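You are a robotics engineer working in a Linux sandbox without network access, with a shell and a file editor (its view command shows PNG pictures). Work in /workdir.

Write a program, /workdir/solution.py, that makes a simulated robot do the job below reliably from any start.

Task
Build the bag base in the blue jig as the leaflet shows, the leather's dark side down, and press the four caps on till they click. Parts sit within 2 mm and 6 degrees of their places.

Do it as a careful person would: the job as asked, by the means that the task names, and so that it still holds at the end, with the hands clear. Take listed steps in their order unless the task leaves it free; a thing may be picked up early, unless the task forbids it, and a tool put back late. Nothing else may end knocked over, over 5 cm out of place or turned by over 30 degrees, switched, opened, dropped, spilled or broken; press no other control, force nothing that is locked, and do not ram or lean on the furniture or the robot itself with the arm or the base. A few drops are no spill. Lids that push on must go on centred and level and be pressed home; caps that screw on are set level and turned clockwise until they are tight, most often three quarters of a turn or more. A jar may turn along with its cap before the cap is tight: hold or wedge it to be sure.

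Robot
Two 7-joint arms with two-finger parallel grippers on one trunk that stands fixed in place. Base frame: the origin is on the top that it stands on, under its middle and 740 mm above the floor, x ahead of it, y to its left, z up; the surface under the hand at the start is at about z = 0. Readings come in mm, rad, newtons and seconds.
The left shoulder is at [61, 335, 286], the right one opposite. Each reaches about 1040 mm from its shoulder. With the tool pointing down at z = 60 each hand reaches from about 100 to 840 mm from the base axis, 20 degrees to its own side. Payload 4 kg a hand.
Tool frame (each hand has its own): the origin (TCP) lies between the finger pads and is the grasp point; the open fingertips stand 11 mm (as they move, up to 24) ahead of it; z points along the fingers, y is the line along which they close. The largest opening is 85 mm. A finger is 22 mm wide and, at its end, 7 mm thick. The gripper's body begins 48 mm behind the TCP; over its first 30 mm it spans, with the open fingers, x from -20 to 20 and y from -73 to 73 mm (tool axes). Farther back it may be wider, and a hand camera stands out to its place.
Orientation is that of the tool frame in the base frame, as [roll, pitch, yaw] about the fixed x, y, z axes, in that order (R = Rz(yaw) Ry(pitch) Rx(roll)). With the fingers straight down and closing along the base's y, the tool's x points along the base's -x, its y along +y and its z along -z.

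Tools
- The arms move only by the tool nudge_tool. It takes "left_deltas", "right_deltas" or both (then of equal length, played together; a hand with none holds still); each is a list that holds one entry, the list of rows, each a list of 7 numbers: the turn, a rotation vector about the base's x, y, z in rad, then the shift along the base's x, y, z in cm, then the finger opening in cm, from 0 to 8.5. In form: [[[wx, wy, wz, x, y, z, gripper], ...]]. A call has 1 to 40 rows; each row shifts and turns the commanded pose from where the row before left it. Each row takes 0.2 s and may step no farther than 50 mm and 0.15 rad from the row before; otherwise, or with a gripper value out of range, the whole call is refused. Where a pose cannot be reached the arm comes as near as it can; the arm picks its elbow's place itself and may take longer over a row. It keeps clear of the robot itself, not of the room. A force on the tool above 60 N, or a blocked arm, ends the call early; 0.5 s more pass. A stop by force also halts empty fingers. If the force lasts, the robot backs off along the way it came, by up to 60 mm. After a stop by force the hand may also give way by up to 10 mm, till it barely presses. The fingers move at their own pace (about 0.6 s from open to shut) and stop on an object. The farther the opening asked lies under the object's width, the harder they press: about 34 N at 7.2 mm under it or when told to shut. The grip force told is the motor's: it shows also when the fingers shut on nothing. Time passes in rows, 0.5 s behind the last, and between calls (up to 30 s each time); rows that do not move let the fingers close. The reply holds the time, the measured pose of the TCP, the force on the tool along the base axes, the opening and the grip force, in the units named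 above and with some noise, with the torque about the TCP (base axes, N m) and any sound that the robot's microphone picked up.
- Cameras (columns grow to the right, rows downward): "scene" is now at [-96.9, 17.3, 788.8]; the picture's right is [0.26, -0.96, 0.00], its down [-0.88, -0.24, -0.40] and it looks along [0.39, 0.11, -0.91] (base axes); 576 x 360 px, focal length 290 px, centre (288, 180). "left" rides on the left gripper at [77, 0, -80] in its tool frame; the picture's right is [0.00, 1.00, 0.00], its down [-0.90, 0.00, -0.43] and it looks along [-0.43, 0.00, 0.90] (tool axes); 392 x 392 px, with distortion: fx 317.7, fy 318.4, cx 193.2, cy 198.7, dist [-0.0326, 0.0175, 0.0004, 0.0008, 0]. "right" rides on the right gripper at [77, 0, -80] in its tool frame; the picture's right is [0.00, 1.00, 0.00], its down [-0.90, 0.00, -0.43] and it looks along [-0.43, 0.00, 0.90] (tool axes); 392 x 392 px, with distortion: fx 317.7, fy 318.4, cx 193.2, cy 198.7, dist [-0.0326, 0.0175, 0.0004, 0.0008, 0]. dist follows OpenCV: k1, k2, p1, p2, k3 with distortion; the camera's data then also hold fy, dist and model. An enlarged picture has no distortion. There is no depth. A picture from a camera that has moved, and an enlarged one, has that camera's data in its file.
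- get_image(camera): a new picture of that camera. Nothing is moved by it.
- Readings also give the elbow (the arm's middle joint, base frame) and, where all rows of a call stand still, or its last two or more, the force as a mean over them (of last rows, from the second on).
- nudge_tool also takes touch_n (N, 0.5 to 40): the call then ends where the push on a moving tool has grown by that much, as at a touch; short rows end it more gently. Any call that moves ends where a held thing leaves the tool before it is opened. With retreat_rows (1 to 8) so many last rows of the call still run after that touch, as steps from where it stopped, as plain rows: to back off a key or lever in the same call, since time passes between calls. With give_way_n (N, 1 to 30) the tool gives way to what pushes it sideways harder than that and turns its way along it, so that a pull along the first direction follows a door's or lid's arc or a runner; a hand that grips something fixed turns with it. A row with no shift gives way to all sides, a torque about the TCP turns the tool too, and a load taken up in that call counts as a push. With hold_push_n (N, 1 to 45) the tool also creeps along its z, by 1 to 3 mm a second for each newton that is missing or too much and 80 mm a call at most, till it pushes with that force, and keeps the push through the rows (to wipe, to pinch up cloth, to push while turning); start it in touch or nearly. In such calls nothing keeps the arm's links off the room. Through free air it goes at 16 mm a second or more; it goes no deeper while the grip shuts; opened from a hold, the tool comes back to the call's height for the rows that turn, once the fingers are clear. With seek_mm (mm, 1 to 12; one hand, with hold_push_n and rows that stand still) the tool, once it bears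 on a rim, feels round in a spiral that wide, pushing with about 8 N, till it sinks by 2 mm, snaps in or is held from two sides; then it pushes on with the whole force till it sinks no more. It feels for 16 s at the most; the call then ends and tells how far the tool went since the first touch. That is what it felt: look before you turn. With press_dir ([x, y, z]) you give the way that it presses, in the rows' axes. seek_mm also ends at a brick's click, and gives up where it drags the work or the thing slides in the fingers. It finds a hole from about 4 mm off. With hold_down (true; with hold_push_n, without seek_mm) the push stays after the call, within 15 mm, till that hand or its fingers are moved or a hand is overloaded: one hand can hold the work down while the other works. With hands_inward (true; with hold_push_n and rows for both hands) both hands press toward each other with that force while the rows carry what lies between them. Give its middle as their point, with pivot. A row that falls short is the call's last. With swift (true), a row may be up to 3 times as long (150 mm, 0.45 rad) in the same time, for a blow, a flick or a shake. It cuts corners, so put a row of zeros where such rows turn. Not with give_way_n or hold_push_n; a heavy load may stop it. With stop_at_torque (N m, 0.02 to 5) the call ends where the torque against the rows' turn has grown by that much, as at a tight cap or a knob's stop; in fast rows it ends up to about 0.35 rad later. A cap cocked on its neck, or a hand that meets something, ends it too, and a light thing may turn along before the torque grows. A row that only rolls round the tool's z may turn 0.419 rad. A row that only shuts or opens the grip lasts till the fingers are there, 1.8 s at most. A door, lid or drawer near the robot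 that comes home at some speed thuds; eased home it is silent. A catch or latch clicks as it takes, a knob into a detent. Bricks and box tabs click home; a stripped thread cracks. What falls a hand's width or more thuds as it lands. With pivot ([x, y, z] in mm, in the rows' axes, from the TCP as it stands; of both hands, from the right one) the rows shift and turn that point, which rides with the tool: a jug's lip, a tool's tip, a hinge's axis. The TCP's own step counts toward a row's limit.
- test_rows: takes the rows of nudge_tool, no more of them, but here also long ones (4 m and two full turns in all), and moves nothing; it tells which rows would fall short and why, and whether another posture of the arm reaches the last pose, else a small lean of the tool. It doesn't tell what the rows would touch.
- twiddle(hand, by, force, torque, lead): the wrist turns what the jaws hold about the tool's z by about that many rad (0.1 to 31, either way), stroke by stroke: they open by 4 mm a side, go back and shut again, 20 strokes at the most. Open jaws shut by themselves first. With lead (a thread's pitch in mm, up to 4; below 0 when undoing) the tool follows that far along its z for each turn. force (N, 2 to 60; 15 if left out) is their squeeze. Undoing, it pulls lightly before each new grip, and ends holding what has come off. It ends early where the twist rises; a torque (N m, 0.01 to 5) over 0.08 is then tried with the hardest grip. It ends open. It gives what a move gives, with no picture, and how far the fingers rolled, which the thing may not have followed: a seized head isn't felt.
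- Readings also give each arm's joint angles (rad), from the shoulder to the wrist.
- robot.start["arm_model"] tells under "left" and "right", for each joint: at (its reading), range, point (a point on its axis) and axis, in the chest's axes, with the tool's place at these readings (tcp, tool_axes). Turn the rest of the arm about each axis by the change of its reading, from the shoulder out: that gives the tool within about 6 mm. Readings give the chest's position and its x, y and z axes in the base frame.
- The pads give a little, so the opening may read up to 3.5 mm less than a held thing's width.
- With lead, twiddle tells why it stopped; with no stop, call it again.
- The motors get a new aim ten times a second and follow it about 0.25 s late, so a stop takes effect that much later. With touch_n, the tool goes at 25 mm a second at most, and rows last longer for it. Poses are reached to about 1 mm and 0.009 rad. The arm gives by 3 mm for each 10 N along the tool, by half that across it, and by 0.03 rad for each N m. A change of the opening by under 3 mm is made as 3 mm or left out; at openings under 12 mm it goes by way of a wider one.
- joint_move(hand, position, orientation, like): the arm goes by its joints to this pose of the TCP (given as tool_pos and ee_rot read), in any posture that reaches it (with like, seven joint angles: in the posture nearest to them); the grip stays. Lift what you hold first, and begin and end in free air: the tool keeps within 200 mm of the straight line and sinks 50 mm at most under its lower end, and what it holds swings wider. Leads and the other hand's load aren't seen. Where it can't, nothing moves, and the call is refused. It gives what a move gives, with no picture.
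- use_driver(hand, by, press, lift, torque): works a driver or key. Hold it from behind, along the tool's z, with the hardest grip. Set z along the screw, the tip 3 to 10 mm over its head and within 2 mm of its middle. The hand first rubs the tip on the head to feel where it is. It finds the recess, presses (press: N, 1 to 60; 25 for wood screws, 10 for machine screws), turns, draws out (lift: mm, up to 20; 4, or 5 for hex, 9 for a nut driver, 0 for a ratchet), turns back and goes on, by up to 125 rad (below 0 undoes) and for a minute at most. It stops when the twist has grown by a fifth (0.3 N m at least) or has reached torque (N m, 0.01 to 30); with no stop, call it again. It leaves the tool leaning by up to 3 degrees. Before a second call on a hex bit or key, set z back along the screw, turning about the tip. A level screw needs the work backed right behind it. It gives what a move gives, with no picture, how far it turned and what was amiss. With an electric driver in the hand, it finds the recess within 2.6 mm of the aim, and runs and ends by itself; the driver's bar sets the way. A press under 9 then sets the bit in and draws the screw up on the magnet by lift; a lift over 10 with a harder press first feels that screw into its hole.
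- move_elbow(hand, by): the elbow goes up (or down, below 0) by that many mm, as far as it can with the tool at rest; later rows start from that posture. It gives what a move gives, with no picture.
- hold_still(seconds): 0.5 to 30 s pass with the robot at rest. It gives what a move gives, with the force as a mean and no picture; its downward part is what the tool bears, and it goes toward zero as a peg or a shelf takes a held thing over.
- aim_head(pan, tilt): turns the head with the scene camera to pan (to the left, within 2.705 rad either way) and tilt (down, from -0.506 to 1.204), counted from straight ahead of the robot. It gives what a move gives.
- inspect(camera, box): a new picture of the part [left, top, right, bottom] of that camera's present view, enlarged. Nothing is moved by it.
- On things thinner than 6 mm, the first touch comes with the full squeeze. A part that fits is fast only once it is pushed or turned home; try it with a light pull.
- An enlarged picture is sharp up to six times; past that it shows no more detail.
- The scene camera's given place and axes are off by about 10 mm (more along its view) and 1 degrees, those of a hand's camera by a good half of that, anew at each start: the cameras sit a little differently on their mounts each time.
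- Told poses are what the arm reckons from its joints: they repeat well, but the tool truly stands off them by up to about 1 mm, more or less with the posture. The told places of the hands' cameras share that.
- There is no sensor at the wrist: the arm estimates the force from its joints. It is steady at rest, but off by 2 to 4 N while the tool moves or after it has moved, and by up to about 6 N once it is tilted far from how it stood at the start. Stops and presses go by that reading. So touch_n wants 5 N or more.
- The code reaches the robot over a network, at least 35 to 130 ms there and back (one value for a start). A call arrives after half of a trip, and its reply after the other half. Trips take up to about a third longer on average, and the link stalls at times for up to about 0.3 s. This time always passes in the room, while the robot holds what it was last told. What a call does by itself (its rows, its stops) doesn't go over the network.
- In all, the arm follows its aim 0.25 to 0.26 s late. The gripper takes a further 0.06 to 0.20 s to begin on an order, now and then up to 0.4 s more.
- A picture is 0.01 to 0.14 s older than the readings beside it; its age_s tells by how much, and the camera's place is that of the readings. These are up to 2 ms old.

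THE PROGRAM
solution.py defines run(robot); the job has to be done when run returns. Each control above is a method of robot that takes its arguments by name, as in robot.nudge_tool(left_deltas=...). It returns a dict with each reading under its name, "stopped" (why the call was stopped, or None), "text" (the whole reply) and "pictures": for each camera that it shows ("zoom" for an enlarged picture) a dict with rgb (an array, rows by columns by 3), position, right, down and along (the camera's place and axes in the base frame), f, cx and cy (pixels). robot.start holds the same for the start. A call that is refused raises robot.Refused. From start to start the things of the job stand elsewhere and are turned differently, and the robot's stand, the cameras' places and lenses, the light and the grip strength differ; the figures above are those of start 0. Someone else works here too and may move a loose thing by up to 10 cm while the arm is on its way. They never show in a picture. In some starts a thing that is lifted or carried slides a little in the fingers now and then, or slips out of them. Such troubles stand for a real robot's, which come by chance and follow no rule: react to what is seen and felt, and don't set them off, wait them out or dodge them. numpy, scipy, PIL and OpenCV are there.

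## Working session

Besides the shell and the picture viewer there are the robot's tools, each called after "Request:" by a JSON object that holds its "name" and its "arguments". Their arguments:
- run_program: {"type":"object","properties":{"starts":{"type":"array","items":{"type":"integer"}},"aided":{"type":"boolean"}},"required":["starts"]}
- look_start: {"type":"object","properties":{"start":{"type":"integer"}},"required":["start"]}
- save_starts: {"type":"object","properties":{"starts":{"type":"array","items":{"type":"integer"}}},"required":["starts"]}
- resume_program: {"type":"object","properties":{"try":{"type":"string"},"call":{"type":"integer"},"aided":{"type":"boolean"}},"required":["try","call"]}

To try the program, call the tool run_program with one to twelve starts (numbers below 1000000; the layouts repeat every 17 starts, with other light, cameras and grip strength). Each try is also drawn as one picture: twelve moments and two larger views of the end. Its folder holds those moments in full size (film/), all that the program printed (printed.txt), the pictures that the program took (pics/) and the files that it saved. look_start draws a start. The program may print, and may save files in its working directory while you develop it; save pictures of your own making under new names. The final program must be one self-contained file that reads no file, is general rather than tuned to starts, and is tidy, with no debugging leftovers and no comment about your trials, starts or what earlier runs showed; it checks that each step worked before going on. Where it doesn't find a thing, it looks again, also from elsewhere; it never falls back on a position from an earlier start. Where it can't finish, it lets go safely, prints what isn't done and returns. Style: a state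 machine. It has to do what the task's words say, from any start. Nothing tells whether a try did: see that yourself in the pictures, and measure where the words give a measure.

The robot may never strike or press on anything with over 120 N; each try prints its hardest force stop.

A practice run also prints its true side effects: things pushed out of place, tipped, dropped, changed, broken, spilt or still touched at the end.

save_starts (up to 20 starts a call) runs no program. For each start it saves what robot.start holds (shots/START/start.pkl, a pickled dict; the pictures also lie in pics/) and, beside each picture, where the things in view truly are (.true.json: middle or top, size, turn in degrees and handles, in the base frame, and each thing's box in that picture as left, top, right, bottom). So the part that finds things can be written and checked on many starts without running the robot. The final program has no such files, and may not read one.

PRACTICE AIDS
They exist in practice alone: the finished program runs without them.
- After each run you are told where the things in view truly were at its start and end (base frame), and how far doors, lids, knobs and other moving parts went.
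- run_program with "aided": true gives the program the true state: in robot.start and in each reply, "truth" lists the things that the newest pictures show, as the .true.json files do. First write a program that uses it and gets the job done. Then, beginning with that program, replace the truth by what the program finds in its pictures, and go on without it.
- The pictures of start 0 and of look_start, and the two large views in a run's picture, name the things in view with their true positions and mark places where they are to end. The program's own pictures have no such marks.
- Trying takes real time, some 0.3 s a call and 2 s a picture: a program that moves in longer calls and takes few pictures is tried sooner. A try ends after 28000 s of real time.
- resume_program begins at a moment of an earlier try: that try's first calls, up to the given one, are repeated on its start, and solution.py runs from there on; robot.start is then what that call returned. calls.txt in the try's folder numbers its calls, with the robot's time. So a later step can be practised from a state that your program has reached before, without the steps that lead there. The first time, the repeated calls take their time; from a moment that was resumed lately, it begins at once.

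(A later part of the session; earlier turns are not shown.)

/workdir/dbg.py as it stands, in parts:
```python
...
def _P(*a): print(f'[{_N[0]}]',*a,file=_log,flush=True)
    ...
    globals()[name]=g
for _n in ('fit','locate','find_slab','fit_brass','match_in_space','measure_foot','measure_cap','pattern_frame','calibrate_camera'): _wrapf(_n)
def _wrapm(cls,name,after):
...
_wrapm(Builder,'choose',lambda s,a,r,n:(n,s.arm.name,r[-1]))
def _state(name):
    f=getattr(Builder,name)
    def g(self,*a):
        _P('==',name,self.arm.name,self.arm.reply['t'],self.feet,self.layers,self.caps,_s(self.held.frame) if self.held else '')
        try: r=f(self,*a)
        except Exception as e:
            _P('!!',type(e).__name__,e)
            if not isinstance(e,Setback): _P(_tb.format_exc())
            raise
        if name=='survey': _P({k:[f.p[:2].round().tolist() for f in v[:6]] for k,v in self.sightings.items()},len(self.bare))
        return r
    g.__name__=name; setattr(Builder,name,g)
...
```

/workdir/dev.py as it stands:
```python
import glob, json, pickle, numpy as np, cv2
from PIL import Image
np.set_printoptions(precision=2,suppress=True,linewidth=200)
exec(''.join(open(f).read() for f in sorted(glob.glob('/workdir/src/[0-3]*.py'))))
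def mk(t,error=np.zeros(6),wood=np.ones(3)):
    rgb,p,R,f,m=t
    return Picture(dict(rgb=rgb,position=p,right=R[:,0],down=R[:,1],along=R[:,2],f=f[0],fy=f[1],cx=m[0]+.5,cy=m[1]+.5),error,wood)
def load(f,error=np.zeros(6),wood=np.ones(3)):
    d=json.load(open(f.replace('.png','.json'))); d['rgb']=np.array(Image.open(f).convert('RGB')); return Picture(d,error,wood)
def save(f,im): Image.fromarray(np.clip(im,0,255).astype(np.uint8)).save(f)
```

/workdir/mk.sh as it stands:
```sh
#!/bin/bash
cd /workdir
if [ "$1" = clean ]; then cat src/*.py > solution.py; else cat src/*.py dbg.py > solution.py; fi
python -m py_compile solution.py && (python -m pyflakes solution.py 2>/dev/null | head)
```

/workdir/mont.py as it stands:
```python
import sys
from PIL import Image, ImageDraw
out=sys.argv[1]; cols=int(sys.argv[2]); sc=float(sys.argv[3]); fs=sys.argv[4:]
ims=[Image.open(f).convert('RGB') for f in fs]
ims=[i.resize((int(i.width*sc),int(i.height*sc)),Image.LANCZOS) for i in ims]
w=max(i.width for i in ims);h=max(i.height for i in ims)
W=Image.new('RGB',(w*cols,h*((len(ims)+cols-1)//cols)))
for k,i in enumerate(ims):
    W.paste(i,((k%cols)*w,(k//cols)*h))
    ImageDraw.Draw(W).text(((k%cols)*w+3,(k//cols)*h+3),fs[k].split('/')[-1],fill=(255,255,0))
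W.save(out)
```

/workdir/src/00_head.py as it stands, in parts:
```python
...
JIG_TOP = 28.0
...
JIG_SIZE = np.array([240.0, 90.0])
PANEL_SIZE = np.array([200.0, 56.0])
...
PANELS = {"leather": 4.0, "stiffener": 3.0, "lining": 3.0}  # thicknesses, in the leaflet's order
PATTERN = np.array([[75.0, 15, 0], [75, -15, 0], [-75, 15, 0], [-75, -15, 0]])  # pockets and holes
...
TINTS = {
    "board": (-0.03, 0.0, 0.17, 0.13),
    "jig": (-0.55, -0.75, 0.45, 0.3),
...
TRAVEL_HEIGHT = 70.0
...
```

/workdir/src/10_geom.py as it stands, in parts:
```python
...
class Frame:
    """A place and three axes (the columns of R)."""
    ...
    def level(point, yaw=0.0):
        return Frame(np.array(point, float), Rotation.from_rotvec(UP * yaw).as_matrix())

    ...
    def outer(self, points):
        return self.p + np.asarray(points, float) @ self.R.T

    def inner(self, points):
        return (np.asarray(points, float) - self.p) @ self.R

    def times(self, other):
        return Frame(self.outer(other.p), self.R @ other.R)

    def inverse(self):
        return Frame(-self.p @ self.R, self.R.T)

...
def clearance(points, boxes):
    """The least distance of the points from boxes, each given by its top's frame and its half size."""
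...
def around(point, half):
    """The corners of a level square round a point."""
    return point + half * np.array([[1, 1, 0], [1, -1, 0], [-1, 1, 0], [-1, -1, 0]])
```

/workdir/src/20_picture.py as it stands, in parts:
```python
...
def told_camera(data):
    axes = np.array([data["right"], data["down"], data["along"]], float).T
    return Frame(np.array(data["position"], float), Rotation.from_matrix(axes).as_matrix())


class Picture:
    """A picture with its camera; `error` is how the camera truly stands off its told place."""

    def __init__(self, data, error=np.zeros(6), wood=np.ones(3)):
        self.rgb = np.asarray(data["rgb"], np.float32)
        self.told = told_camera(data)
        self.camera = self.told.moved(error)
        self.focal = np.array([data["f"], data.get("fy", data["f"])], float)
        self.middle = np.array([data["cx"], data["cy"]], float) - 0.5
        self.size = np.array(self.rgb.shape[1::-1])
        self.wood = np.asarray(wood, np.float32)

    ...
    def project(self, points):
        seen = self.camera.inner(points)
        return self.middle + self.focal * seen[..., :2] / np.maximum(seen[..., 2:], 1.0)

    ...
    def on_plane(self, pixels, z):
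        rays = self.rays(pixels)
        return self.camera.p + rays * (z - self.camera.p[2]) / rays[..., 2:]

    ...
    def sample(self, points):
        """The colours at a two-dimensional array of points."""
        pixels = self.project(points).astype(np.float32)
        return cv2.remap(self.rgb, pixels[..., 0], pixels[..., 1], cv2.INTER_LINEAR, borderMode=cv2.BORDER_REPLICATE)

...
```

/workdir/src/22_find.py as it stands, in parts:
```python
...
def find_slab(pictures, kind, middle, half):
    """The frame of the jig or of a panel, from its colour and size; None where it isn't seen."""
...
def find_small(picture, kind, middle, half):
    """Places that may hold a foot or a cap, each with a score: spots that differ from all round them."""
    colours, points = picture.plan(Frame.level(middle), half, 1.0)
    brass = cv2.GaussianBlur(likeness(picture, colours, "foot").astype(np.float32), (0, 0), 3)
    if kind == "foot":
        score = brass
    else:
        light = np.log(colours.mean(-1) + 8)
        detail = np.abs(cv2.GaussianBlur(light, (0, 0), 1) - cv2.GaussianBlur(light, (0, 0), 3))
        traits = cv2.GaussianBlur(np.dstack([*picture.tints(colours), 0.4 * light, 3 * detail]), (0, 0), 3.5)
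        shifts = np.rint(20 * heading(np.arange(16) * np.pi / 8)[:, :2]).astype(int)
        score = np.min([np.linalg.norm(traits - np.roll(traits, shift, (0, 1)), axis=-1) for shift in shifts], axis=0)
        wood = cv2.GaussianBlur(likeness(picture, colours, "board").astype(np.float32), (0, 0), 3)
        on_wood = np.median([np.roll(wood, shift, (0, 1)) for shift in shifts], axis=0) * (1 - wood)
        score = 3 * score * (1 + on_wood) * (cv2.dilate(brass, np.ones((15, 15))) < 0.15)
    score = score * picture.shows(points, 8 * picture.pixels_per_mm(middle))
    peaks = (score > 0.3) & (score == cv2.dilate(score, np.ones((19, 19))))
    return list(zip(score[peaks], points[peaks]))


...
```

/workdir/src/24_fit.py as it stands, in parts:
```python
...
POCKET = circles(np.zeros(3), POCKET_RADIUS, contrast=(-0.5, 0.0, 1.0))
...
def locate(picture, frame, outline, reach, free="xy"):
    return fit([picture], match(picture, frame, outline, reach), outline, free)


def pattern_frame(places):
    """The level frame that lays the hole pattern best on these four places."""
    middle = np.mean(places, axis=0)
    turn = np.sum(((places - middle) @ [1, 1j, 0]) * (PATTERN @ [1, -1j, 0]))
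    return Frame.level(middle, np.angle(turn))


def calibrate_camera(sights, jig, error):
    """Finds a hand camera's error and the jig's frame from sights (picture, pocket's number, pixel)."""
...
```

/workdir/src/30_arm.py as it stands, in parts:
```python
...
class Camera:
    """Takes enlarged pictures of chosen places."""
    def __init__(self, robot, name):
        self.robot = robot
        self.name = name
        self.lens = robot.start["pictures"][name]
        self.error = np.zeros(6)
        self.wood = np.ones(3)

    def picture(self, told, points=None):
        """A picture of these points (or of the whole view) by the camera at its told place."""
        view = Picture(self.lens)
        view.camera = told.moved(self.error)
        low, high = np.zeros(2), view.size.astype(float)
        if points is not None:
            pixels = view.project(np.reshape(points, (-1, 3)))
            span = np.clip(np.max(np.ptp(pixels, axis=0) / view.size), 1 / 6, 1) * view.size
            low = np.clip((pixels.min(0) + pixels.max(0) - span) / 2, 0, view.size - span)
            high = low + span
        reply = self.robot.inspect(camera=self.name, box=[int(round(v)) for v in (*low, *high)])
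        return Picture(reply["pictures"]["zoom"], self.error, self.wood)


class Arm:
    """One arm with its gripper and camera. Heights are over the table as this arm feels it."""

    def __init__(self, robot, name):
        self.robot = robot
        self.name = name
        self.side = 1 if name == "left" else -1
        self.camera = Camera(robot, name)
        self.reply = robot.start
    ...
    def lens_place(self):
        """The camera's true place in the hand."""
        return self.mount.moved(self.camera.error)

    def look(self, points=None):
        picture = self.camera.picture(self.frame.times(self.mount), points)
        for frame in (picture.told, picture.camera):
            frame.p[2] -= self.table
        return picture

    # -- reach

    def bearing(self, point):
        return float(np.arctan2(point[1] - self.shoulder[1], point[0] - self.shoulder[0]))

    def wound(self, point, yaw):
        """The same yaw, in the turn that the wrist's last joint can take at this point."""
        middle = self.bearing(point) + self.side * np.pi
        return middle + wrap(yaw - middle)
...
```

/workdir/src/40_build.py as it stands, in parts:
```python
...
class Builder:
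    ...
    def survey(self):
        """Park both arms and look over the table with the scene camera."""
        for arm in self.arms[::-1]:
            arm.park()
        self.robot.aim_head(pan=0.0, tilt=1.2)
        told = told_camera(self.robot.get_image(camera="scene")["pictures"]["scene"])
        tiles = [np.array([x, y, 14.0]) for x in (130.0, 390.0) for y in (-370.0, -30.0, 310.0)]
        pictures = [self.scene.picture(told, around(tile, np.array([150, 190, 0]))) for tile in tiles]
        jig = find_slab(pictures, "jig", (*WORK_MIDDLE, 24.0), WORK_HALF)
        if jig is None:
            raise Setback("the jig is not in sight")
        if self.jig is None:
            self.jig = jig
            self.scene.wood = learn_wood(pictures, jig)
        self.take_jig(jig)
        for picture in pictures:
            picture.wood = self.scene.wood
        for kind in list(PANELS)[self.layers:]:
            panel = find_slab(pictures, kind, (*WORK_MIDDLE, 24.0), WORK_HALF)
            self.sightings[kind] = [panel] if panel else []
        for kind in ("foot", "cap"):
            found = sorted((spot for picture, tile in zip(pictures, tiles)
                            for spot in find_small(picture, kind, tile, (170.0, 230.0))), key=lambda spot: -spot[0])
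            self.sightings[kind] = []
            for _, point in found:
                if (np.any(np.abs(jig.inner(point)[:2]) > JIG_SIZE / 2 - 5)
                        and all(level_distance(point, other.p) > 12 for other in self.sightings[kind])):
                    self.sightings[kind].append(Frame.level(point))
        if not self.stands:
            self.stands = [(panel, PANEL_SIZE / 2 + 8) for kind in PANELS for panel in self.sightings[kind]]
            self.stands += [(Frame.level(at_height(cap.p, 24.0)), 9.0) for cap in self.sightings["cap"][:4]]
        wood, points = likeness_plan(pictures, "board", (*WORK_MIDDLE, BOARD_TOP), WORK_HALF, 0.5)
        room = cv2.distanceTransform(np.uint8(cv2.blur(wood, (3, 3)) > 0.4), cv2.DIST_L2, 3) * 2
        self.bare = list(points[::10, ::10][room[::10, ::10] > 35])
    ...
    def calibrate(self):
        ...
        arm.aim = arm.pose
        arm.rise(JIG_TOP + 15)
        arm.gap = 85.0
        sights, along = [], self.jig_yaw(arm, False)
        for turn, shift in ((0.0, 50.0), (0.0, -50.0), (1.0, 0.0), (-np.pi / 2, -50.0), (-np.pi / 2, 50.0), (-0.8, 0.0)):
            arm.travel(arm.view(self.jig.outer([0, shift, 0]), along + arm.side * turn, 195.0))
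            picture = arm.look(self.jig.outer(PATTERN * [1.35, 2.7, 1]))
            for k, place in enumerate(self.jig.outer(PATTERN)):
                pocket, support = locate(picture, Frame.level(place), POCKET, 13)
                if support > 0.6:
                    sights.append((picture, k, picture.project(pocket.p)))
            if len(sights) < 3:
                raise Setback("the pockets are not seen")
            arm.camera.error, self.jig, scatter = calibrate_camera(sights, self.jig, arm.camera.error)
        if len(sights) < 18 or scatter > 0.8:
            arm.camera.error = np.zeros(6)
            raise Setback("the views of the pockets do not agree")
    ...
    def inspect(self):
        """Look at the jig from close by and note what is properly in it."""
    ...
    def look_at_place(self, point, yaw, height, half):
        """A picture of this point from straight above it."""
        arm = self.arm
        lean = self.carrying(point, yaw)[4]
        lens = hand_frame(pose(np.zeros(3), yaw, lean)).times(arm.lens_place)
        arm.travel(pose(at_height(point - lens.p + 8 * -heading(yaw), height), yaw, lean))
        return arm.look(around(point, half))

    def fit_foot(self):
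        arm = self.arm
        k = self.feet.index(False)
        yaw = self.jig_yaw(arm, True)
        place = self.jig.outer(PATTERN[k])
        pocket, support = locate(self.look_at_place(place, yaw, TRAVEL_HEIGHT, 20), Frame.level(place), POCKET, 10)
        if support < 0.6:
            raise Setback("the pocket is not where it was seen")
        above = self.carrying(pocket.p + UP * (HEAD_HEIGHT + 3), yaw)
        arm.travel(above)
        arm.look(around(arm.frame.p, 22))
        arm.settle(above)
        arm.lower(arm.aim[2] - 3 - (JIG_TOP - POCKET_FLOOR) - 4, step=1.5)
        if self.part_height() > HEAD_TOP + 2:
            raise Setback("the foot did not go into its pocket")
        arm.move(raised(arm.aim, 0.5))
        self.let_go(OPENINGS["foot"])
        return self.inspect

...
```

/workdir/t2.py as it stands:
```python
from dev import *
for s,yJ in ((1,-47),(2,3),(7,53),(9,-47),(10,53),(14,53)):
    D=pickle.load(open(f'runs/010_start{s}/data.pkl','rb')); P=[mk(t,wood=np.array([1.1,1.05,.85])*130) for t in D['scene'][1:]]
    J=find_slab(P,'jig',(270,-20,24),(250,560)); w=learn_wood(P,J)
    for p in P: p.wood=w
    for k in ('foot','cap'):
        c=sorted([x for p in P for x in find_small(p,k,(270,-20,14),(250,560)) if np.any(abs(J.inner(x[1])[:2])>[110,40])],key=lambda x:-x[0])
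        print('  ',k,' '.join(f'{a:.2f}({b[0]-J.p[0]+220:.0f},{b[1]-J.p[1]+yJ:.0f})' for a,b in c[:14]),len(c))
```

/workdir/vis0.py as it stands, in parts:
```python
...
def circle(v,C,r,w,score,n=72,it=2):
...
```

```bash
cd /workdir && python - <<'EOF'
p='/workdir/src/00_head.py'; s=open(p).read()
s=s.replace('"board": (-0.03, 0.0, 0.17, 0.13)','"board": (-0.1, 0.0, 0.27, 0.14)')
open(p,'w').write(s)
p='/workdir/src/40_build.py'; s=open(p).read()
s=s.replace('''        for kind in ("foot", "cap"):
            found''','''        slabs = [(self.jig, JIG_SIZE / 2 - 5)]
        slabs += [(panel, PANEL_SIZE / 2 + 14) for kind in list(PANELS)[self.layers:] for panel in self.sightings[kind]]
        for kind in ("foot", "cap"):
            found''')
s=s.replace('''(np.any(np.abs(jig.inner(point)[:2]) > JIG_SIZE / 2 - 5)''','''(clearance(point[None], slabs if kind == "cap" else slabs[:1]) > 0''')
open(p,'w').write(s)
EOF
./mk.sh; python t2.py | grep cap | cut -c1-150
```

```text
   cap 2.17(293,-283) 2.17(292,-234) 1.81(295,-332) 1.79(296,-381) 1.61(361,286) 1.56(363,140) 1.49(251,520) 1.49(238,118) 1.45(238,118) 1.43(285,119)
   cap 2.20(297,-286) 2.13(295,-185) 2.12(296,-236) 2.12(295,-185) 1.89(300,-339) 1.51(367,200) 1.47(237,177) 1.46(286,178) 1.42(237,177) 1.40(237,177
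   cap 2.20(540,538) 2.19(290,-189) 2.16(291,-189) 2.12(291,-139) 2.09(290,-291) 2.07(291,-240) 1.75(45,-552) 1.58(374,399) 1.57(373,248) 1.56(197,402
   cap 2.25(524,139) 2.18(299,-241) 2.14(300,-293) 1.98(305,-397) 1.84(524,186) 1.81(303,-346) 1.69(366,309) 1.57(287,132) 1.57(287,132) 1.44(237,132)
   cap 2.21(293,-188) 2.18(293,-188) 2.15(293,-138) 2.12(293,-289) 2.07(294,-239) 1.58(194,405) 1.51(291,230) 1.51(242,229) 1.51(373,405) 1.51(33,33) 
   cap 2.24(291,-185) 2.15(291,-135) 2.11(290,-284) 2.09(291,-235) 2.08(291,-234) 2.00(373,407) 1.77(372,253) 1.72(293,-187) 1.61(195,408) 1.55(289,-2
```

Request:
{"name": "run_program", "arguments": {"starts": [0,2], "aided": true}}

```text
start 0: the program ran to its end; ended at 98 s after 77 calls; force stops 0; side effects: bb foot3 is still touched; picture: runs/012_start0/film.png
truly, at the start (base frame, mm): brown leather panel middle [348.0, 323.0, 23.0], turned -90.0 degrees; grey stiffener panel middle [172.0, 323.0, 23.0], turned -90.0 degrees; red lining panel middle [260.0, 323.0, 23.0], turned -90.0 degrees; thread spool middle [635.0, -307.0, 32.0], turned -90.0 degrees; thread spool middle [650.0, -387.0, 32.0], turned -90.0 degrees; bag base leaflet middle [524.0, 367.0, 133.0], turned -83.0 degrees; bag base board middle [260.0, 53.0, 11.0], turned -90.0 degrees; thread spool middle [640.0, -467.0, 32.0], turned -90.0 degrees; blue base jig middle [220.0, 53.0, 19.0], turned -90.0 degrees
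truly, at the end (base frame, mm): brown leather panel middle [348.0, 323.0, 23.0], turned -90.0 degrees; grey stiffener panel middle [172.0, 323.0, 23.0], turned -90.0 degrees; red lining panel middle [260.0, 323.0, 23.0], turned -90.0 degrees; brass bag foot middle [206.0, 126.0, 71.0], turned -175.0 degrees; silver rivet cap middle [290.0, -287.0, 19.0], turned -90.0 degrees; blue base jig middle [220.0, 53.0, 19.0], turned -90.0 degrees; bag base board middle [260.0, 53.0, 11.0], turned -90.0 degrees; bag base leaflet middle [524.0, 367.0, 133.0], turned -83.0 degrees
Setback while at 'fit_foot': the foot did not go into its pocket

start 2: the program ran to its end; ended at 35 s after 20 calls; force stops 0; side effects: none; picture: runs/012_start2/film.png
truly, at the start (base frame, mm): brown leather panel middle [348.0, 273.0, 23.0], turned -90.0 degrees; grey stiffener panel middle [172.0, 273.0, 23.0], turned -90.0 degrees; red lining panel middle [260.0, 273.0, 23.0], turned -90.0 degrees; brass bag foot middle [165.0, -238.0, 21.0], turned 81.0 degrees; brass bag foot middle [373.0, -256.0, 21.0], turned -48.0 degrees; silver rivet cap middle [290.0, -337.0, 19.0], turned -90.0 degrees; bag base leaflet middle [572.0, 265.0, 133.0], turned -91.0 degrees; thread spool middle [635.0, -357.0, 32.0], turned -90.0 degrees; thread spool middle [650.0, -437.0, 32.0], turned -90.0 degrees; bag base board middle [260.0, 3.0, 11.0], turned -90.0 degrees; thread spool middle [640.0, -517.0, 32.0], turned -90.0 degrees; blue base jig middle [220.0, 3.0, 19.0], turned -90.0 degrees
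truly, at the end (base frame, mm): brown leather panel middle [348.0, 273.0, 23.0], turned -90.0 degrees; grey stiffener panel middle [172.0, 273.0, 23.0], turned -90.0 degrees; red lining panel middle [260.0, 273.0, 23.0], turned -90.0 degrees; brass bag foot middle [136.0, -153.0, 21.0], turned 109.0 degrees; silver rivet cap middle [290.0, -187.0, 19.0], turned -90.0 degrees; blue base jig middle [220.0, 3.0, 19.0], turned -90.0 degrees; bag base board middle [260.0, 3.0, 11.0], turned -90.0 degrees; bag base leaflet middle [572.0, 265.0, 133.0], turned -91.0 degrees
Setback while at 'calibrate': the pockets are not seen
```

```bash
cd /workdir && cut -c1-230 runs/012_start0/log.txt | grep -v "locate" | head -120
```

```text
[0] == survey left 0.0 [False, False, False, False] 0 [False, False, False, False] 
[6]       truth leather(348,323,23 y-90 t0) stiffener(172,323,23 y-90 t0) lining(260,323,23 y-90 t0)
[7]       truth foot(155,-166,21 y146 t0)
[8]       truth foot(91,-68,12 y127 t0) foot(160,-112,21 y-142 t0)
[10]       truth foot(338,-241,21 y-145 t0) cap(290,-187,19 y-90 t0) cap(290,-237,19 y-90 t0) cap(290,-287,19 y-90 t0)
[11]       truth cap(290,-137,19 y-90 t0)
[12]     find_slab jig -> F([224.  54.  24.] yaw 90.07 tilt 0.0)
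[12]     find_slab leather -> F([352. 328.  24.] yaw 90.87 tilt 0.0)
[12]     find_slab stiffener -> F([174. 324.  24.] yaw 90.87 tilt 0.0)
[12]     find_slab lining -> F([264. 326.  24.] yaw 90.87 tilt 0.0)
[12] {'leather': [[352.0, 328.0]], 'stiffener': [[174.0, 324.0]], 'lining': [[264.0, 326.0]], 'foot': [[347.0, -240.0], [162.0, -166.0], [166.0, -111.0], [95.0, -67.0]], 'cap': [[484.0, 529.0], [299.0, -187.0], [298.0, -136.0], [3
[12] == calibrate left 8.0 [False, False, False, False] 0 [False, False, False, False] 
[15]       truth jig(220,53,19 y-90 t0)
[15]     find_slab jig -> F([218.  56.  24.] yaw 90.87 tilt 0.0)
[17]    lower 21.00 True [216.89  55.45  27.9   -1.56   0.    -0.  ] [0.5, 1.4, 0.3] 0.0
[20]     calibrate_camera -> ([ 0.01  2.26 -4.77  0.   -0.   -0.  ], F([216.85  51.7   28.  ] yaw 90.29 tilt 0.0), 0.03)
[22]     calibrate_camera -> ([ 2.06  2.38 -5.14  0.01 -0.    0.01], F([218.72  51.94  28.  ] yaw 89.88 tilt 0.0), 0.06)
[24]     calibrate_camera -> ([ 3.74  0.26 -6.13  0.01 -0.01  0.  ], F([220.04  54.33  28.  ] yaw 89.86 tilt 0.0), 0.08)
[26]     calibrate_camera -> ([ 3.71 -0.08 -6.35  0.01 -0.01  0.  ], F([220.15  54.73  28.  ] yaw 89.93 tilt 0.0), 0.25)
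[28]     calibrate_camera -> ([ 3.99 -0.13 -6.4   0.01 -0.01  0.  ], F([220.11  54.73  28.  ] yaw 89.90 tilt 0.0), 0.24)
[30]     calibrate_camera -> ([ 3.76 -0.22 -6.34  0.01 -0.01  0.  ], F([220.11  54.75  28.  ] yaw 89.90 tilt 0.0), 0.26)
[32] == calibrate right 37.3 [False, False, False, False] 0 [False, False, False, False] 
[37]     find_slab jig -> F([218.11  52.75  24.  ] yaw 89.27 tilt 0.0)
[39]    lower 21.00 True [219.09  52.65  28.     1.56   0.    -0.  ] [0.7, -0.1, -0.3] 0.0
[42]     calibrate_camera -> ([ 0.    0.24 -0.52 -0.   -0.   -0.  ], F([218.57  54.27  28.  ] yaw 89.39 tilt 0.0), 0.01)
[44]     calibrate_camera -> ([-1.62  0.2  -0.54 -0.   -0.   -0.01], F([220.22  54.39  28.  ] yaw 89.85 tilt 0.0), 0.07)
[46]     calibrate_camera -> ([-2.46 -2.8  -1.89 -0.   -0.   -0.01], F([220.5   51.05  28.  ] yaw 89.88 tilt 0.0), 0.14)
[48]     calibrate_camera -> ([-2.84 -2.91 -2.04 -0.   -0.   -0.01], F([220.73  50.91  28.  ] yaw 89.89 tilt 0.0), 0.20)
[50]     calibrate_camera -> ([-2.91 -2.96 -2.04 -0.   -0.   -0.01], F([220.68  50.96  28.  ] yaw 89.89 tilt 0.0), 0.21)
[52]     calibrate_camera -> ([-2.76 -3.06 -2.01 -0.   -0.   -0.01], F([220.69  50.93  28.  ] yaw 89.89 tilt 0.0), 0.21)
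[53] == seek left 70.1 [False, False, False, False] 0 [False, False, False, False] 
[54]    choose 1 left [ 343.11 -239.25   17.      0.52    0.      0.  ]
[58]     fit_brass -> (F([ 338.94 -242.69   17.06] yaw -4.66 tilt 1.3), 1.00)
[58]     match_in_space xyzuv -> (F([ 338.68 -242.75   17.78] yaw 0.00 tilt 0.8), 0.91)
[58]     measure_foot -> F([ 338.68 -242.75   17.78] yaw 0.00 tilt 0.8)
[58] == grasp left 75.8 [False, False, False, False] 0 [False, False, False, False] 
[59]    choose 1 left [ 338.65 -242.78   20.78    0.52    0.      0.  ]
[62]    settle 2 [ 338.65 -242.78   37.78    0.52    0.      0.  ] [-0.14  0.37  0.42 -0.01  0.   -0.59]
[63]    lower 21.06 False [ 338.38 -242.27   21.      0.52    0.      0.  ] [1.6, -1.4, 0.8] 13.6
[64]    grip (0.0,) 4.0 29.3
[65]       truth foot(338,-242,22 y-145 t1)
[66] == fit_foot left 84.8 [False, False, False, False] 0 [False, False, False, False] F([0.12 0.   3.12] yaw -180.00 tilt 179.9)
[70]       truth foot(204,127,43 y-175 t0)
[75]    settle 5 [205.91 126.15  42.12  -0.     0.     0.  ] [ 0.24  0.14  0.58  3.5  -2.    2.  ]
[76]    lower 30.33 True [205.85 126.83  37.8    0.    -0.     0.01] [0.8, -0.2, 1.1] 4.0
[76] !! Setback the foot did not go into its pocket
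[76] == recover left 97.0 [False, False, False, False] 0 [False, False, False, False] F([0.12 0.   3.12] yaw -180.00 tilt 179.9)
```

```bash
cd /workdir && grep -n "locate" runs/012_start0/log.txt | tail -6 | cut -c1-200; tail -12 runs/012_start2/log.txt | cut -c1-200; ls runs/012_start0/pics/*.png | tail -6; ls runs/012_start2/pics/*.png | tail -3; python mont.py /tmp/a.png 4 1 $(ls runs/012_start0/pics/*_zoom.png | tail -5) $(ls runs/012_start2/pics/*_zoom.png | tail -2)
```

```text
72:[50]     locate -> (F([235.31 -24.16  28.  ] yaw 0.00 tilt 0.0), 0.50)
74:[52]     locate -> (F([205.97 126.    28.  ] yaw 0.00 tilt 0.0), 1.00)
75:[52]     locate -> (F([236.01 125.93  28.  ] yaw 0.00 tilt 0.0), 1.00)
76:[52]     locate -> (F([205.69 -24.14  28.  ] yaw 0.00 tilt 0.0), 1.00)
77:[52]     locate -> (F([235.74 -24.24  28.  ] yaw 0.00 tilt 0.0), 1.00)
91:[68]     locate -> (F([205.79 126.15  28.  ] yaw 0.00 tilt 0.0), 0.85)
[12]     find_slab lining -> F([274. 258.  24.] yaw 90.87 tilt 0.0)
[12] {'leather': [[360.0, 262.0]], 'stiffener': [[188.0, 258.0]], 'lining': [[274.0, 258.0]], 'foot': [[260.0, -313.0], [396.0, -262.0], [188.0, -245.0], [159.0, -161.0]], 'cap': [[315.0, -295.0], [31
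[12] == calibrate left 18.1 [False, False, False, False] 0 [False, False, False, False] 
[15]       truth jig(220,3,19 y-90 t0)
[15]     find_slab jig -> F([220.   4.  24.] yaw 90.07 tilt 0.0)
[17]    lower 21.00 True [220.14   3.7   28.    -1.57   0.     0.  ] [-1.4, 0.2, 1.5] 0.0
[20]     locate -> (F([204.4   81.32  28.  ] yaw 0.00 tilt 0.0), 0.54)
[20]     locate -> (F([235.54  81.38  28.  ] yaw 0.00 tilt 0.0), 0.56)
[20]     locate -> (F([205.8  -75.35  28.  ] yaw 0.00 tilt 0.0), 1.00)
[20]     locate -> (F([237.16 -75.31  28.  ] yaw 0.00 tilt 0.0), 1.00)
[20] !! Setback the pockets are not seen
[20] == recover right 35.4 [False, False, False, False] 0 [False, False, False, False] 
runs/012_start0/pics/063_zoom.png
runs/012_start0/pics/067_zoom.png
runs/012_start0/pics/069_zoom.png
runs/012_start0/pics/077_zoom.png
runs/012_start0/pics/081_zoom.png
runs/012_start0/pics/083_zoom.png
runs/012_start2/pics/013_zoom.png
runs/012_start2/pics/017_zoom.png
runs/012_start2/pics/023_zoom.png
```

View /tmp/a.png

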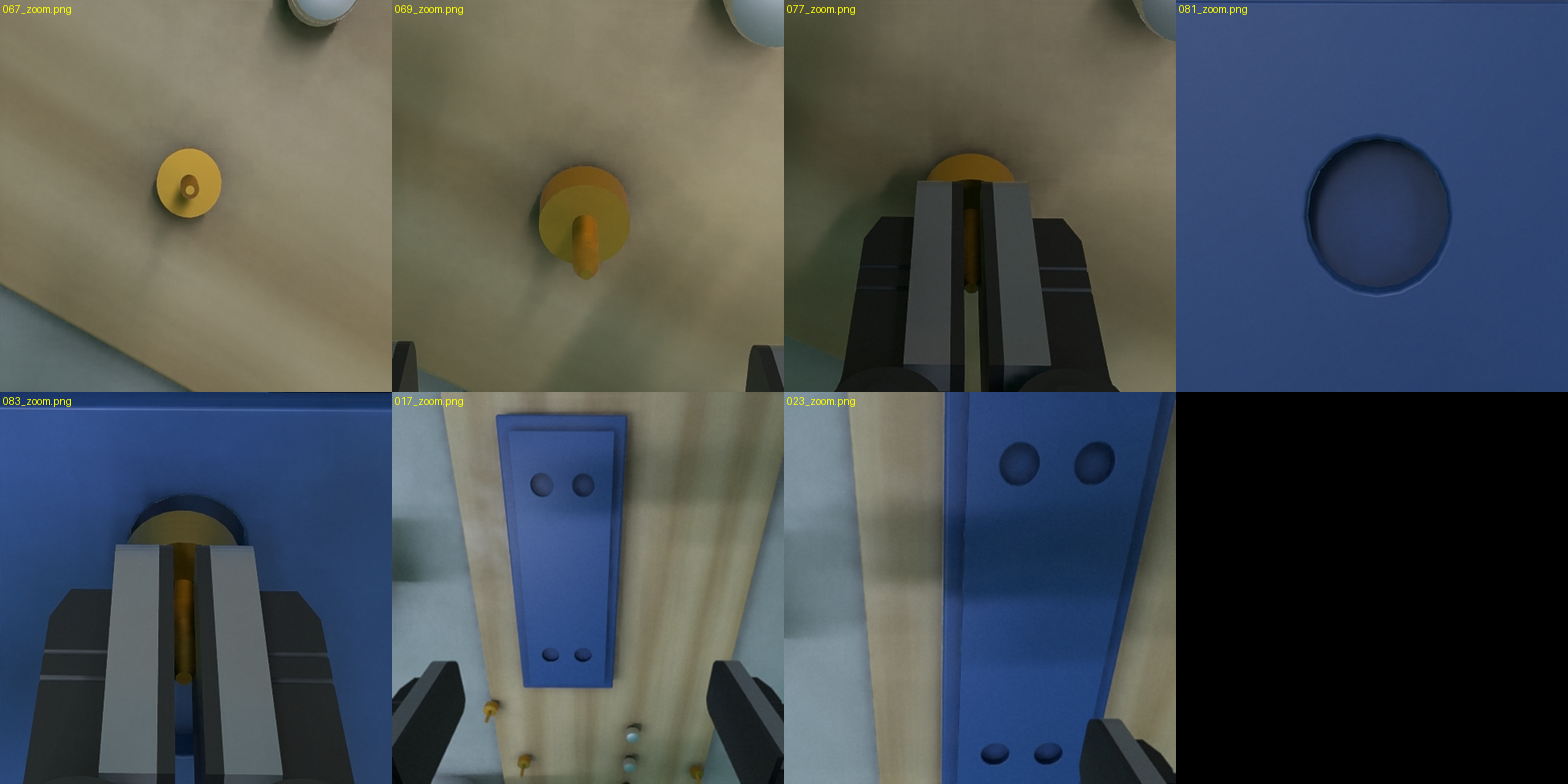

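```bash
cd /workdir && grep -n "" runs/012_start0/calls.txt | sed -n '70,92p' | cut -c1-200; ls runs/012_start0/pics/*_zoom.png | tr '\n' ' ' | sed 's#runs/012_start0/pics/##g'; cat > t6.py <<'EOF'
from dev import *
fs=sorted(glob.glob('runs/012_start0/pics/*_zoom.png'))
J=Frame.level((220.7,51,28),np.radians(89.9)); error=np.zeros(6); sights=[]
for f in fs[15:21]:
    pic=load(f,error)
    for k in range(4):
        g,su=locate(pic,Frame.level(J.outer(PATTERN[k])),POCKET,12)
        if su>.6: sights.append((pic,k,pic.project(g.p)))
    error,J,sc=calibrate_camera(sights,J,error)
print(error[:3],np.degrees(error[3:]),J.p,sc)
for pic,k,px in sights: print(k,pic.on_plane(px,28)-J.outer(PATTERN[k]),end='; ')
import pickle
st=pickle.load(open('shots/0/start.pkl','rb'))
class R: start=st
a=Arm(R,'left'); a.camera.error=error
print('\nlens',a.mount.p,a.lens_place.p)
for f in fs[-3],fs[-1]:
    pic=load(f,error); hand=pic.camera.times(a.lens_place.inverse()); print(f,hand.p,pic.project(hand.outer([[0,0,0],[0,0,-13],[11,0,0],[11,1,0]])).ravel(),pic.project(np.array([205.79,126.15,28])))
EOF
python t6.py
```

```text
70:70 90.3 s inspect
71:71 91.3 s nudge_tool
72:72 92.3 s nudge_tool
73:73 93.3 s nudge_tool
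74:74 94.3 s nudge_tool
75:75 95.3 s nudge_tool
76:76 97.0 s nudge_tool
77:77 98.2 s nudge_tool
008_zoom.png 009_zoom.png 010_zoom.png 011_zoom.png 012_zoom.png 013_zoom.png 017_zoom.png 023_zoom.png 025_zoom.png 028_zoom.png 030_zoom.png 033_zoom.png 035_zoom.png 036_zoom.png 044_zoom.png 050_zoom.png 052_zoom.png 055_zoom.png 057_zoom.png 060_zoom.png 062_zoom.png 063_zoom.png 067_zoom.png 069_zoom.png 077_zoom.png 081_zoom.png 083_zoom.png [-2.76 -3.06 -2.01] [-0.12 -0.09 -0.59] [220.69  50.93  28.  ] 0.21246698968711827
0 [-0.11 -0.17  0.  ]; 1 [-0.13 -0.16  0.  ]; 2 [-0.08 -0.02  0.  ]; 3 [-0.09 -0.02  0.  ]; 0 [-0.04  0.14  0.  ]; 1 [0.   0.08 0.  ]; 2 [-0.04 -0.08  0.  ]; 3 [-0.05 -0.11  0.  ]; 0 [-0.11  0.35  0.  ]; 1 [-0.04  0.31  0.  ]; 2 [0.01 0.14 0.  ]; 3 [ 0.08 -0.01  0.  ]; 0 [ 0.12 -0.    0.  ]; 1 [ 0.14 -0.01  0.  ]; 2 [0.16 0.11 0.  ]; 3 [0.15 0.08 0.  ]; 0 [-0.26  0.1   0.  ]; 1 [-0.21  0.04  0.  ]; 2 [-0.22 -0.04  0.  ]; 0 [0.09 0.   0.  ]; 1 [ 0.13  0.   -0.  ]; 2 [ 0.09 -0.08  0.  ]; 3 [ 0.14 -0.13  0.  ]; 
lens [  75.8    -1.45 -103.4 ] [  79.43   -4.21 -103.9 ]
runs/012_start0/pics/077_zoom.png [ 337.63 -242.85   21.12] [196.2  223.73 198.4  282.19 197.88 162.73 204.71 162.8 ] [2326.71  586.05]
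runs/012_start0/pics/083_zoom.png [203.79 126.69  42.19] [194.6  206.04 197.35 278.92 196.7  129.99 205.22 130.08] [187.81 152.73]
```

```bash
cd /workdir && cat > t7.py <<'EOF'
from dev import *
rows=[]
for s,yJ in ((1,-47),(2,3),(7,53),(9,-47),(10,53),(14,53)):
    D=pickle.load(open(f'runs/010_start{s}/data.pkl','rb'))
    class R: start=pickle.load(open(f'shots/{s}/start.pkl','rb'))
    for arm in ('left','right'):
        w=np.array([1.1,1.05,.85])*130; error=np.zeros(6)
        J=find_slab([mk(D[arm][0],wood=w)],'jig',(220,yJ,24),160); J.p[2]=JIG_TOP; sights=[]
        for t in D[arm]:
            pic=mk(t,error,w)
            for k in range(4):
                f,su=locate(pic,Frame.level(J.outer(PATTERN[k])),POCKET,12)
                if su>0.5: sights.append((pic,k,pic.project(f.p)))
            error,J,res=calibrate_camera(sights,J,error)
        a=Arm(R,arm); a.camera.error=error
        prof=0
        for t in D[arm]:
            pic=mk(t,error); pic.camera=a.lens_place
            ys=np.arange(-55,55.01,.1); zs=np.arange(-26,-16,.5)
            G=np.stack([11+0*ys[None]+0*zs[:,None],ys[None]+0*zs[:,None],zs[:,None]+0*ys[None]],-1)
            prof=prof+pic.sample(G).mean(0)
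        g=np.linalg.norm(np.gradient(prof,axis=0),axis=1)
        g[abs(ys)<30]=0
        cc=[np.sum(g*np.roll(g[::-1],k)) for k in range(-60,61)]
        print(s,arm,'jig off',J.p[:2]-[220,yJ],'lens',a.lens_place.p,'told',a.mount.p,'finger mid y',(np.argmax(cc)-60)*.05)
EOF
python t7.py
```

```text
1 left jig off [1.73 1.36] lens [  71.72   -0.2  -102.66] told [  75.9     1.78 -103.4 ] finger mid y 1.6
1 right jig off [-1.23 -0.13] lens [  78.11   -0.15 -113.41] told [  79.14   -0.36 -103.66] finger mid y -0.05
2 left jig off [1.53 0.05] lens [  78.39    1.87 -106.52] told [  75.3     0.01 -103.6 ] finger mid y -0.15000000000000002
2 right jig off [-1.23  1.26] lens [ 75.32   2.22 -97.36] told [  78.24    1.26 -103.66] finger mid y 1.1
7 left jig off [-1.78  0.71] lens [  84.59    5.52 -109.94] told [  79.26   -0.63 -103.64] finger mid y -1.1
7 right jig off [ 1.58 -0.63] lens [  76.11  -10.22 -106.75] told [  75.24   -1.32 -103.45] finger mid y -1.1
9 left jig off [-0.93 -1.46] lens [ 74.88   2.07 -97.73] told [  77.69   -1.75 -103.7 ] finger mid y -1.9000000000000001
9 right jig off [1.61 0.54] lens [  81.59   -1.34 -111.18] told [  75.4     0.71 -103.6 ] finger mid y 0.6000000000000001
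10 left jig off [-1.47  1.13] lens [  82.02    5.18 -111.84] told [  78.06    0.94 -103.54] finger mid y 0.65
10 right jig off [ 0.63 -1.92] lens [  80.47   -6.12 -106.53] told [  76.82   -1.39 -103.68] finger mid y -1.6
14 left jig off [-1.27  0.28] lens [ 74.14   3.29 -99.19] told [  78.2     0.24 -103.7 ] finger mid y -0.25
14 right jig off [ 1.13 -1.23] lens [  79.11   -2.81 -114.59] told [  75.74   -1.17 -103.75] finger mid y -1.4000000000000001
```

```bash
cd /workdir && cat > t8.py <<'EOF'
from dev import *
import re
for s,yJ in ((1,-47),(7,53),(9,-47)):
    D=pickle.load(open(f'runs/010_start{s}/data.pkl','rb'))
    class R: start=pickle.load(open(f'shots/{s}/start.pkl','rb'))
    L=open(f'runs/010_start{s}/log.txt').read().split('\n')
    for arm in ('left','right'):
        a=Arm(R,arm); poses=[np.array(re.search(r'\[(.*?)\]',l).group(1).split(),float) for l in L if l.startswith(arm)][1:]
        nom=Frame(np.array([77,0,-104.]),a.mount.R)
        print(s,arm,'start yaw',a.aim[3].round(2),(told_camera(a.camera.lens).times(nom.inverse()).p-a.aim[:3]),end=' | ')
        for t,p in zip(D[arm],poses):
            h=mk(t).told.times(nom.inverse()); print(p[3],h.p-p[:3],end=' ')
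        print()
EOF
python t8.py
```

```text
1 left start yaw 0.0 [ 1.1   1.78 -0.6 ] | 1.57 [ 1.49  0.98 -0.46] 2.6 [ 1.43  1.61 -0.61] 1.57 [1.4  1.   0.03] 0.7 [ 1.33  1.5  -0.35] 0.0 [ 1.33  1.67 -0.68] 
1 right start yaw -0.0 [-2.14 -0.36 -0.35] | -1.57 [-1.86 -0.66 -0.28] -2.6 [-2.29 -0.45 -0.98] -1.57 [-1.79 -0.45 -0.31] -0.69 [-1.97 -0.41 -0.69] 0.0 [-1.57 -0.47 -0.1 ] 
7 left start yaw 0.0 [-2.26 -0.63 -0.35] | 1.57 [-1.93 -0.41 -0.63] 2.6 [-2.12  0.01 -0.52] 1.57 [-1.78 -0.19 -0.61] 0.7 [-2.25 -0.13 -0.51] -0.01 [-1.61 -0.28 -0.41] 
7 right start yaw 0.0 [ 1.76 -1.32 -0.55] | -1.57 [ 1.64 -1.21 -0.19] -2.6 [ 1.5  -0.89 -0.35] -1.57 [ 1.34 -1.6  -0.51] -0.7 [ 1.79 -1.26 -0.19] 0.0 [ 2.19 -0.65 -0.05] 
9 left start yaw -0.0 [-0.7  -1.74 -0.3 ] | 1.57 [-0.23 -2.01  0.01] 2.6 [-0.36 -0.89 -0.07] 1.57 [-0.24 -1.63 -0.57] 0.7 [-0.76 -1.72 -0.73] 0.0 [-0.6  -1.67 -0.48] 
9 right start yaw -0.0 [ 1.6   0.71 -0.4 ] | -1.57 [ 1.82  0.62 -0.16] -2.6 [ 1.77  0.58 -0.74] -1.57 [ 1.64  0.96 -0.32] -0.7 [ 1.37  1.17 -0.59] -0.0 [ 1.42  0.61 -0.75] 
```

```bash
cd /workdir && python - <<'EOF'
p='/workdir/src/30_arm.py'; s=open(p).read()
a=s.index('    def picture(self, told'); b=s.index('class Arm')
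s=s[:a]+'''    def enlarge(self, told, points=None):
        """The robot's reply with a picture of these points (or of the whole view) by the camera at its told place."""
        view = Picture(self.lens, told, self.error)
        low, high = np.zeros(2), view.size.astype(float)
        if points is not None:
            pixels = view.project(np.reshape(points, (-1, 3)))
            span = np.clip(np.max(np.ptp(pixels, axis=0) / view.size), 1 / 6, 1) * view.size
            low = np.clip((pixels.min(0) + pixels.max(0) - span) / 2, 0, view.size - span)
            high = low + span
        return self.robot.inspect(camera=self.name, box=[int(round(v)) for v in (*low, *high)])

    def picture(self, reply, told):
        return Picture(reply["pictures"]["zoom"], told, self.error, self.wood)


'''+s[b:]
a=s.index('    def look(self'); b=s.index('    # -- reach')
s=s[:a]+'''    def look(self, points=None):
        """A picture whose camera is placed by the hand's own reading, so that both agree."""
        self.reply = self.camera.enlarge(self.frame.times(self.mount), points)
        return self.camera.picture(self.reply, self.frame.times(self.mount))

'''+s[b:]
open(p,'w').write(s)
p='/workdir/src/20_picture.py'; s=open(p).read()
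s=s.replace('def __init__(self, data, error=np.zeros(6), wood=np.ones(3)):','def __init__(self, data, told, error, wood=np.ones(3)):').replace('self.told = told_camera(data)','self.told = told')
open(p,'w').write(s)
p='/workdir/src/40_build.py'; s=open(p).read()
s=s.replace('[self.scene.picture(told, around(tile, np.array([150, 190, 0]))) for tile in tiles]','[self.scene.picture(self.scene.enlarge(told, around(tile, [150, 190, 0])), told) for tile in tiles]')
s=s.replace('locate(picture, Frame.level(place), POCKET, 13)','locate_circle(picture, place, POCKET, 13)')
s=s.replace('locate(self.look_at_place(place, yaw, TRAVEL_HEIGHT, 20), Frame.level(place), POCKET, 10)','locate_circle(self.look_at_place(place, yaw, TRAVEL_HEIGHT, 20), place, POCKET, 10)')
open(p,'w').write(s)
p='/workdir/src/24_fit.py'; s=open(p).read()
s=s.replace('''def pattern_frame''','''def locate_circle(picture, point, outline, reach):
    """As locate, for a level circle at a known height, which may look a little larger or smaller than it is."""
    frame, support = locate(picture, Frame.level(point), outline, reach, "xyz")
    return Frame.level(picture.on_plane(picture.project(frame.p), point[2])), support


def pattern_frame''')
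open(p,'w').write(s)
p='/workdir/src/22_find.py'; s=open(p).read()
s=s.replace('score = 3 * score * (1 + on_wood)','score = np.tanh(4 * score) * (1 + on_wood)')
open(p,'w').write(s)
p='/workdir/dev.py'; s=open(p).read()
s=s.replace("return Picture(dict(rgb=rgb,position=p,right=R[:,0],down=R[:,1],along=R[:,2],f=f[0],fy=f[1],cx=m[0]+.5,cy=m[1]+.5),error,wood)","return Picture(dict(rgb=rgb,f=f[0],fy=f[1],cx=m[0]+.5,cy=m[1]+.5),Frame(p,R),error,wood)").replace("return Picture(d,error,wood)","return Picture(d,told_camera(d),error,wood)")
s+='''
def pics(run):
    out={}
    for f in sorted(glob.glob(f'/workdir/runs/{run}/p*.pkl')):
        t,e,w=pickle.load(open(f,'rb')); out[int(f.split('/p')[-1][:-4])]=mk(t,e,w)
    return out
def show(ims,cols=5,sc=1.0,f='/tmp/a.png'):
    out=[]
    for k,im in (ims.items() if isinstance(ims,dict) else enumerate(ims)):
        im=im.rgb if isinstance(im,Picture) else im
        im=cv2.resize(np.clip(im,0,255).astype(np.uint8),None,fx=sc,fy=sc,interpolation=cv2.INTER_AREA); cv2.putText(im,str(k),(2,12),0,.45,(255,255,0)); out.append(im)
    h=max(i.shape[0] for i in out); w=max(i.shape[1] for i in out); W=np.zeros((h*((len(out)+cols-1)//cols),w*cols,3),np.uint8)
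    for k,i in enumerate(out): W[k//cols*h:k//cols*h+i.shape[0],k%cols*w:k%cols*w+i.shape[1]]=i
    save(f,W)
def draw(pic,frame,outline,col=(255,0,0),im=None):
    im=np.ascontiguousarray(np.clip(pic.rgb,0,255).astype(np.uint8)) if im is None else im
    for x,y in pic.project(frame.outer(outline.points)): cv2.circle(im,(int(round(x)),int(round(y))),1,col,-1)
    return im
'''
open(p,'w').write(s)
p='/workdir/dbg.py'; s=open(p).read()
s=s.replace("'fit','locate',","'fit','locate','locate_circle',")
s=s.replace("def _state(name):",'''import pickle as _pk
_pic=Camera.picture
def _picture(self,reply,told):
    p=_pic(self,reply,told)
    _pk.dump(((p.rgb.astype(np.uint8),told.p,told.R,p.focal,p.middle),self.error,self.wood),open(f'p{_N[0]:04d}.pkl','wb'))
    if self.name!='scene' and _N[0]<60:
        t=told_camera(reply['pictures']['zoom']); _P('      told-hand',t.p-told.p,1000*Rotation.from_matrix(t.R@told.R.T).as_rotvec())
    return p
Camera.picture=_picture
def _state(name):''')
open(p,'w').write(s)
EOF
./mk.sh;  python t2.py | grep cap | cut -c1-150
```

```text
   cap 1.72(293,-234) 1.71(294,-283) 1.62(296,-381) 1.59(295,-332) 1.36(238,118) 1.35(238,118) 1.34(285,119) 1.33(284,118) 1.20(237,304) 1.16(182,-166
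   cap 1.74(298,-287) 1.72(297,-236) 1.72(296,-186) 1.72(296,-186) 1.61(300,-339) 1.36(238,177) 1.36(286,178) 1.34(238,177) 1.32(237,177) 1.20(178,121
   cap 1.73(291,-190) 1.72(291,-189) 1.71(291,-291) 1.71(292,-139) 1.70(291,-240) 1.36(292,228) 1.35(244,228) 1.16(182,172) 1.16(246,419) 1.15(181,172
   cap 1.73(300,-241) 1.71(301,-293) 1.70(305,-397) 1.56(304,-346) 1.39(287,132) 1.39(287,132) 1.35(238,132) 1.33(237,132) 1.22(235,326) 1.19(181,-169
   cap 1.73(294,-189) 1.73(294,-189) 1.72(294,-138) 1.72(294,-289) 1.71(294,-239) 1.39(243,229) 1.37(291,230) 1.19(268,-66) 1.18(180,173) 1.17(269,-67
   cap 1.73(292,-185) 1.72(292,-136) 1.71(291,-285) 1.71(292,-235) 1.70(292,-235) 1.59(293,-187) 1.46(289,-284) 1.40(289,-284) 1.40(289,-186) 1.35(290
```

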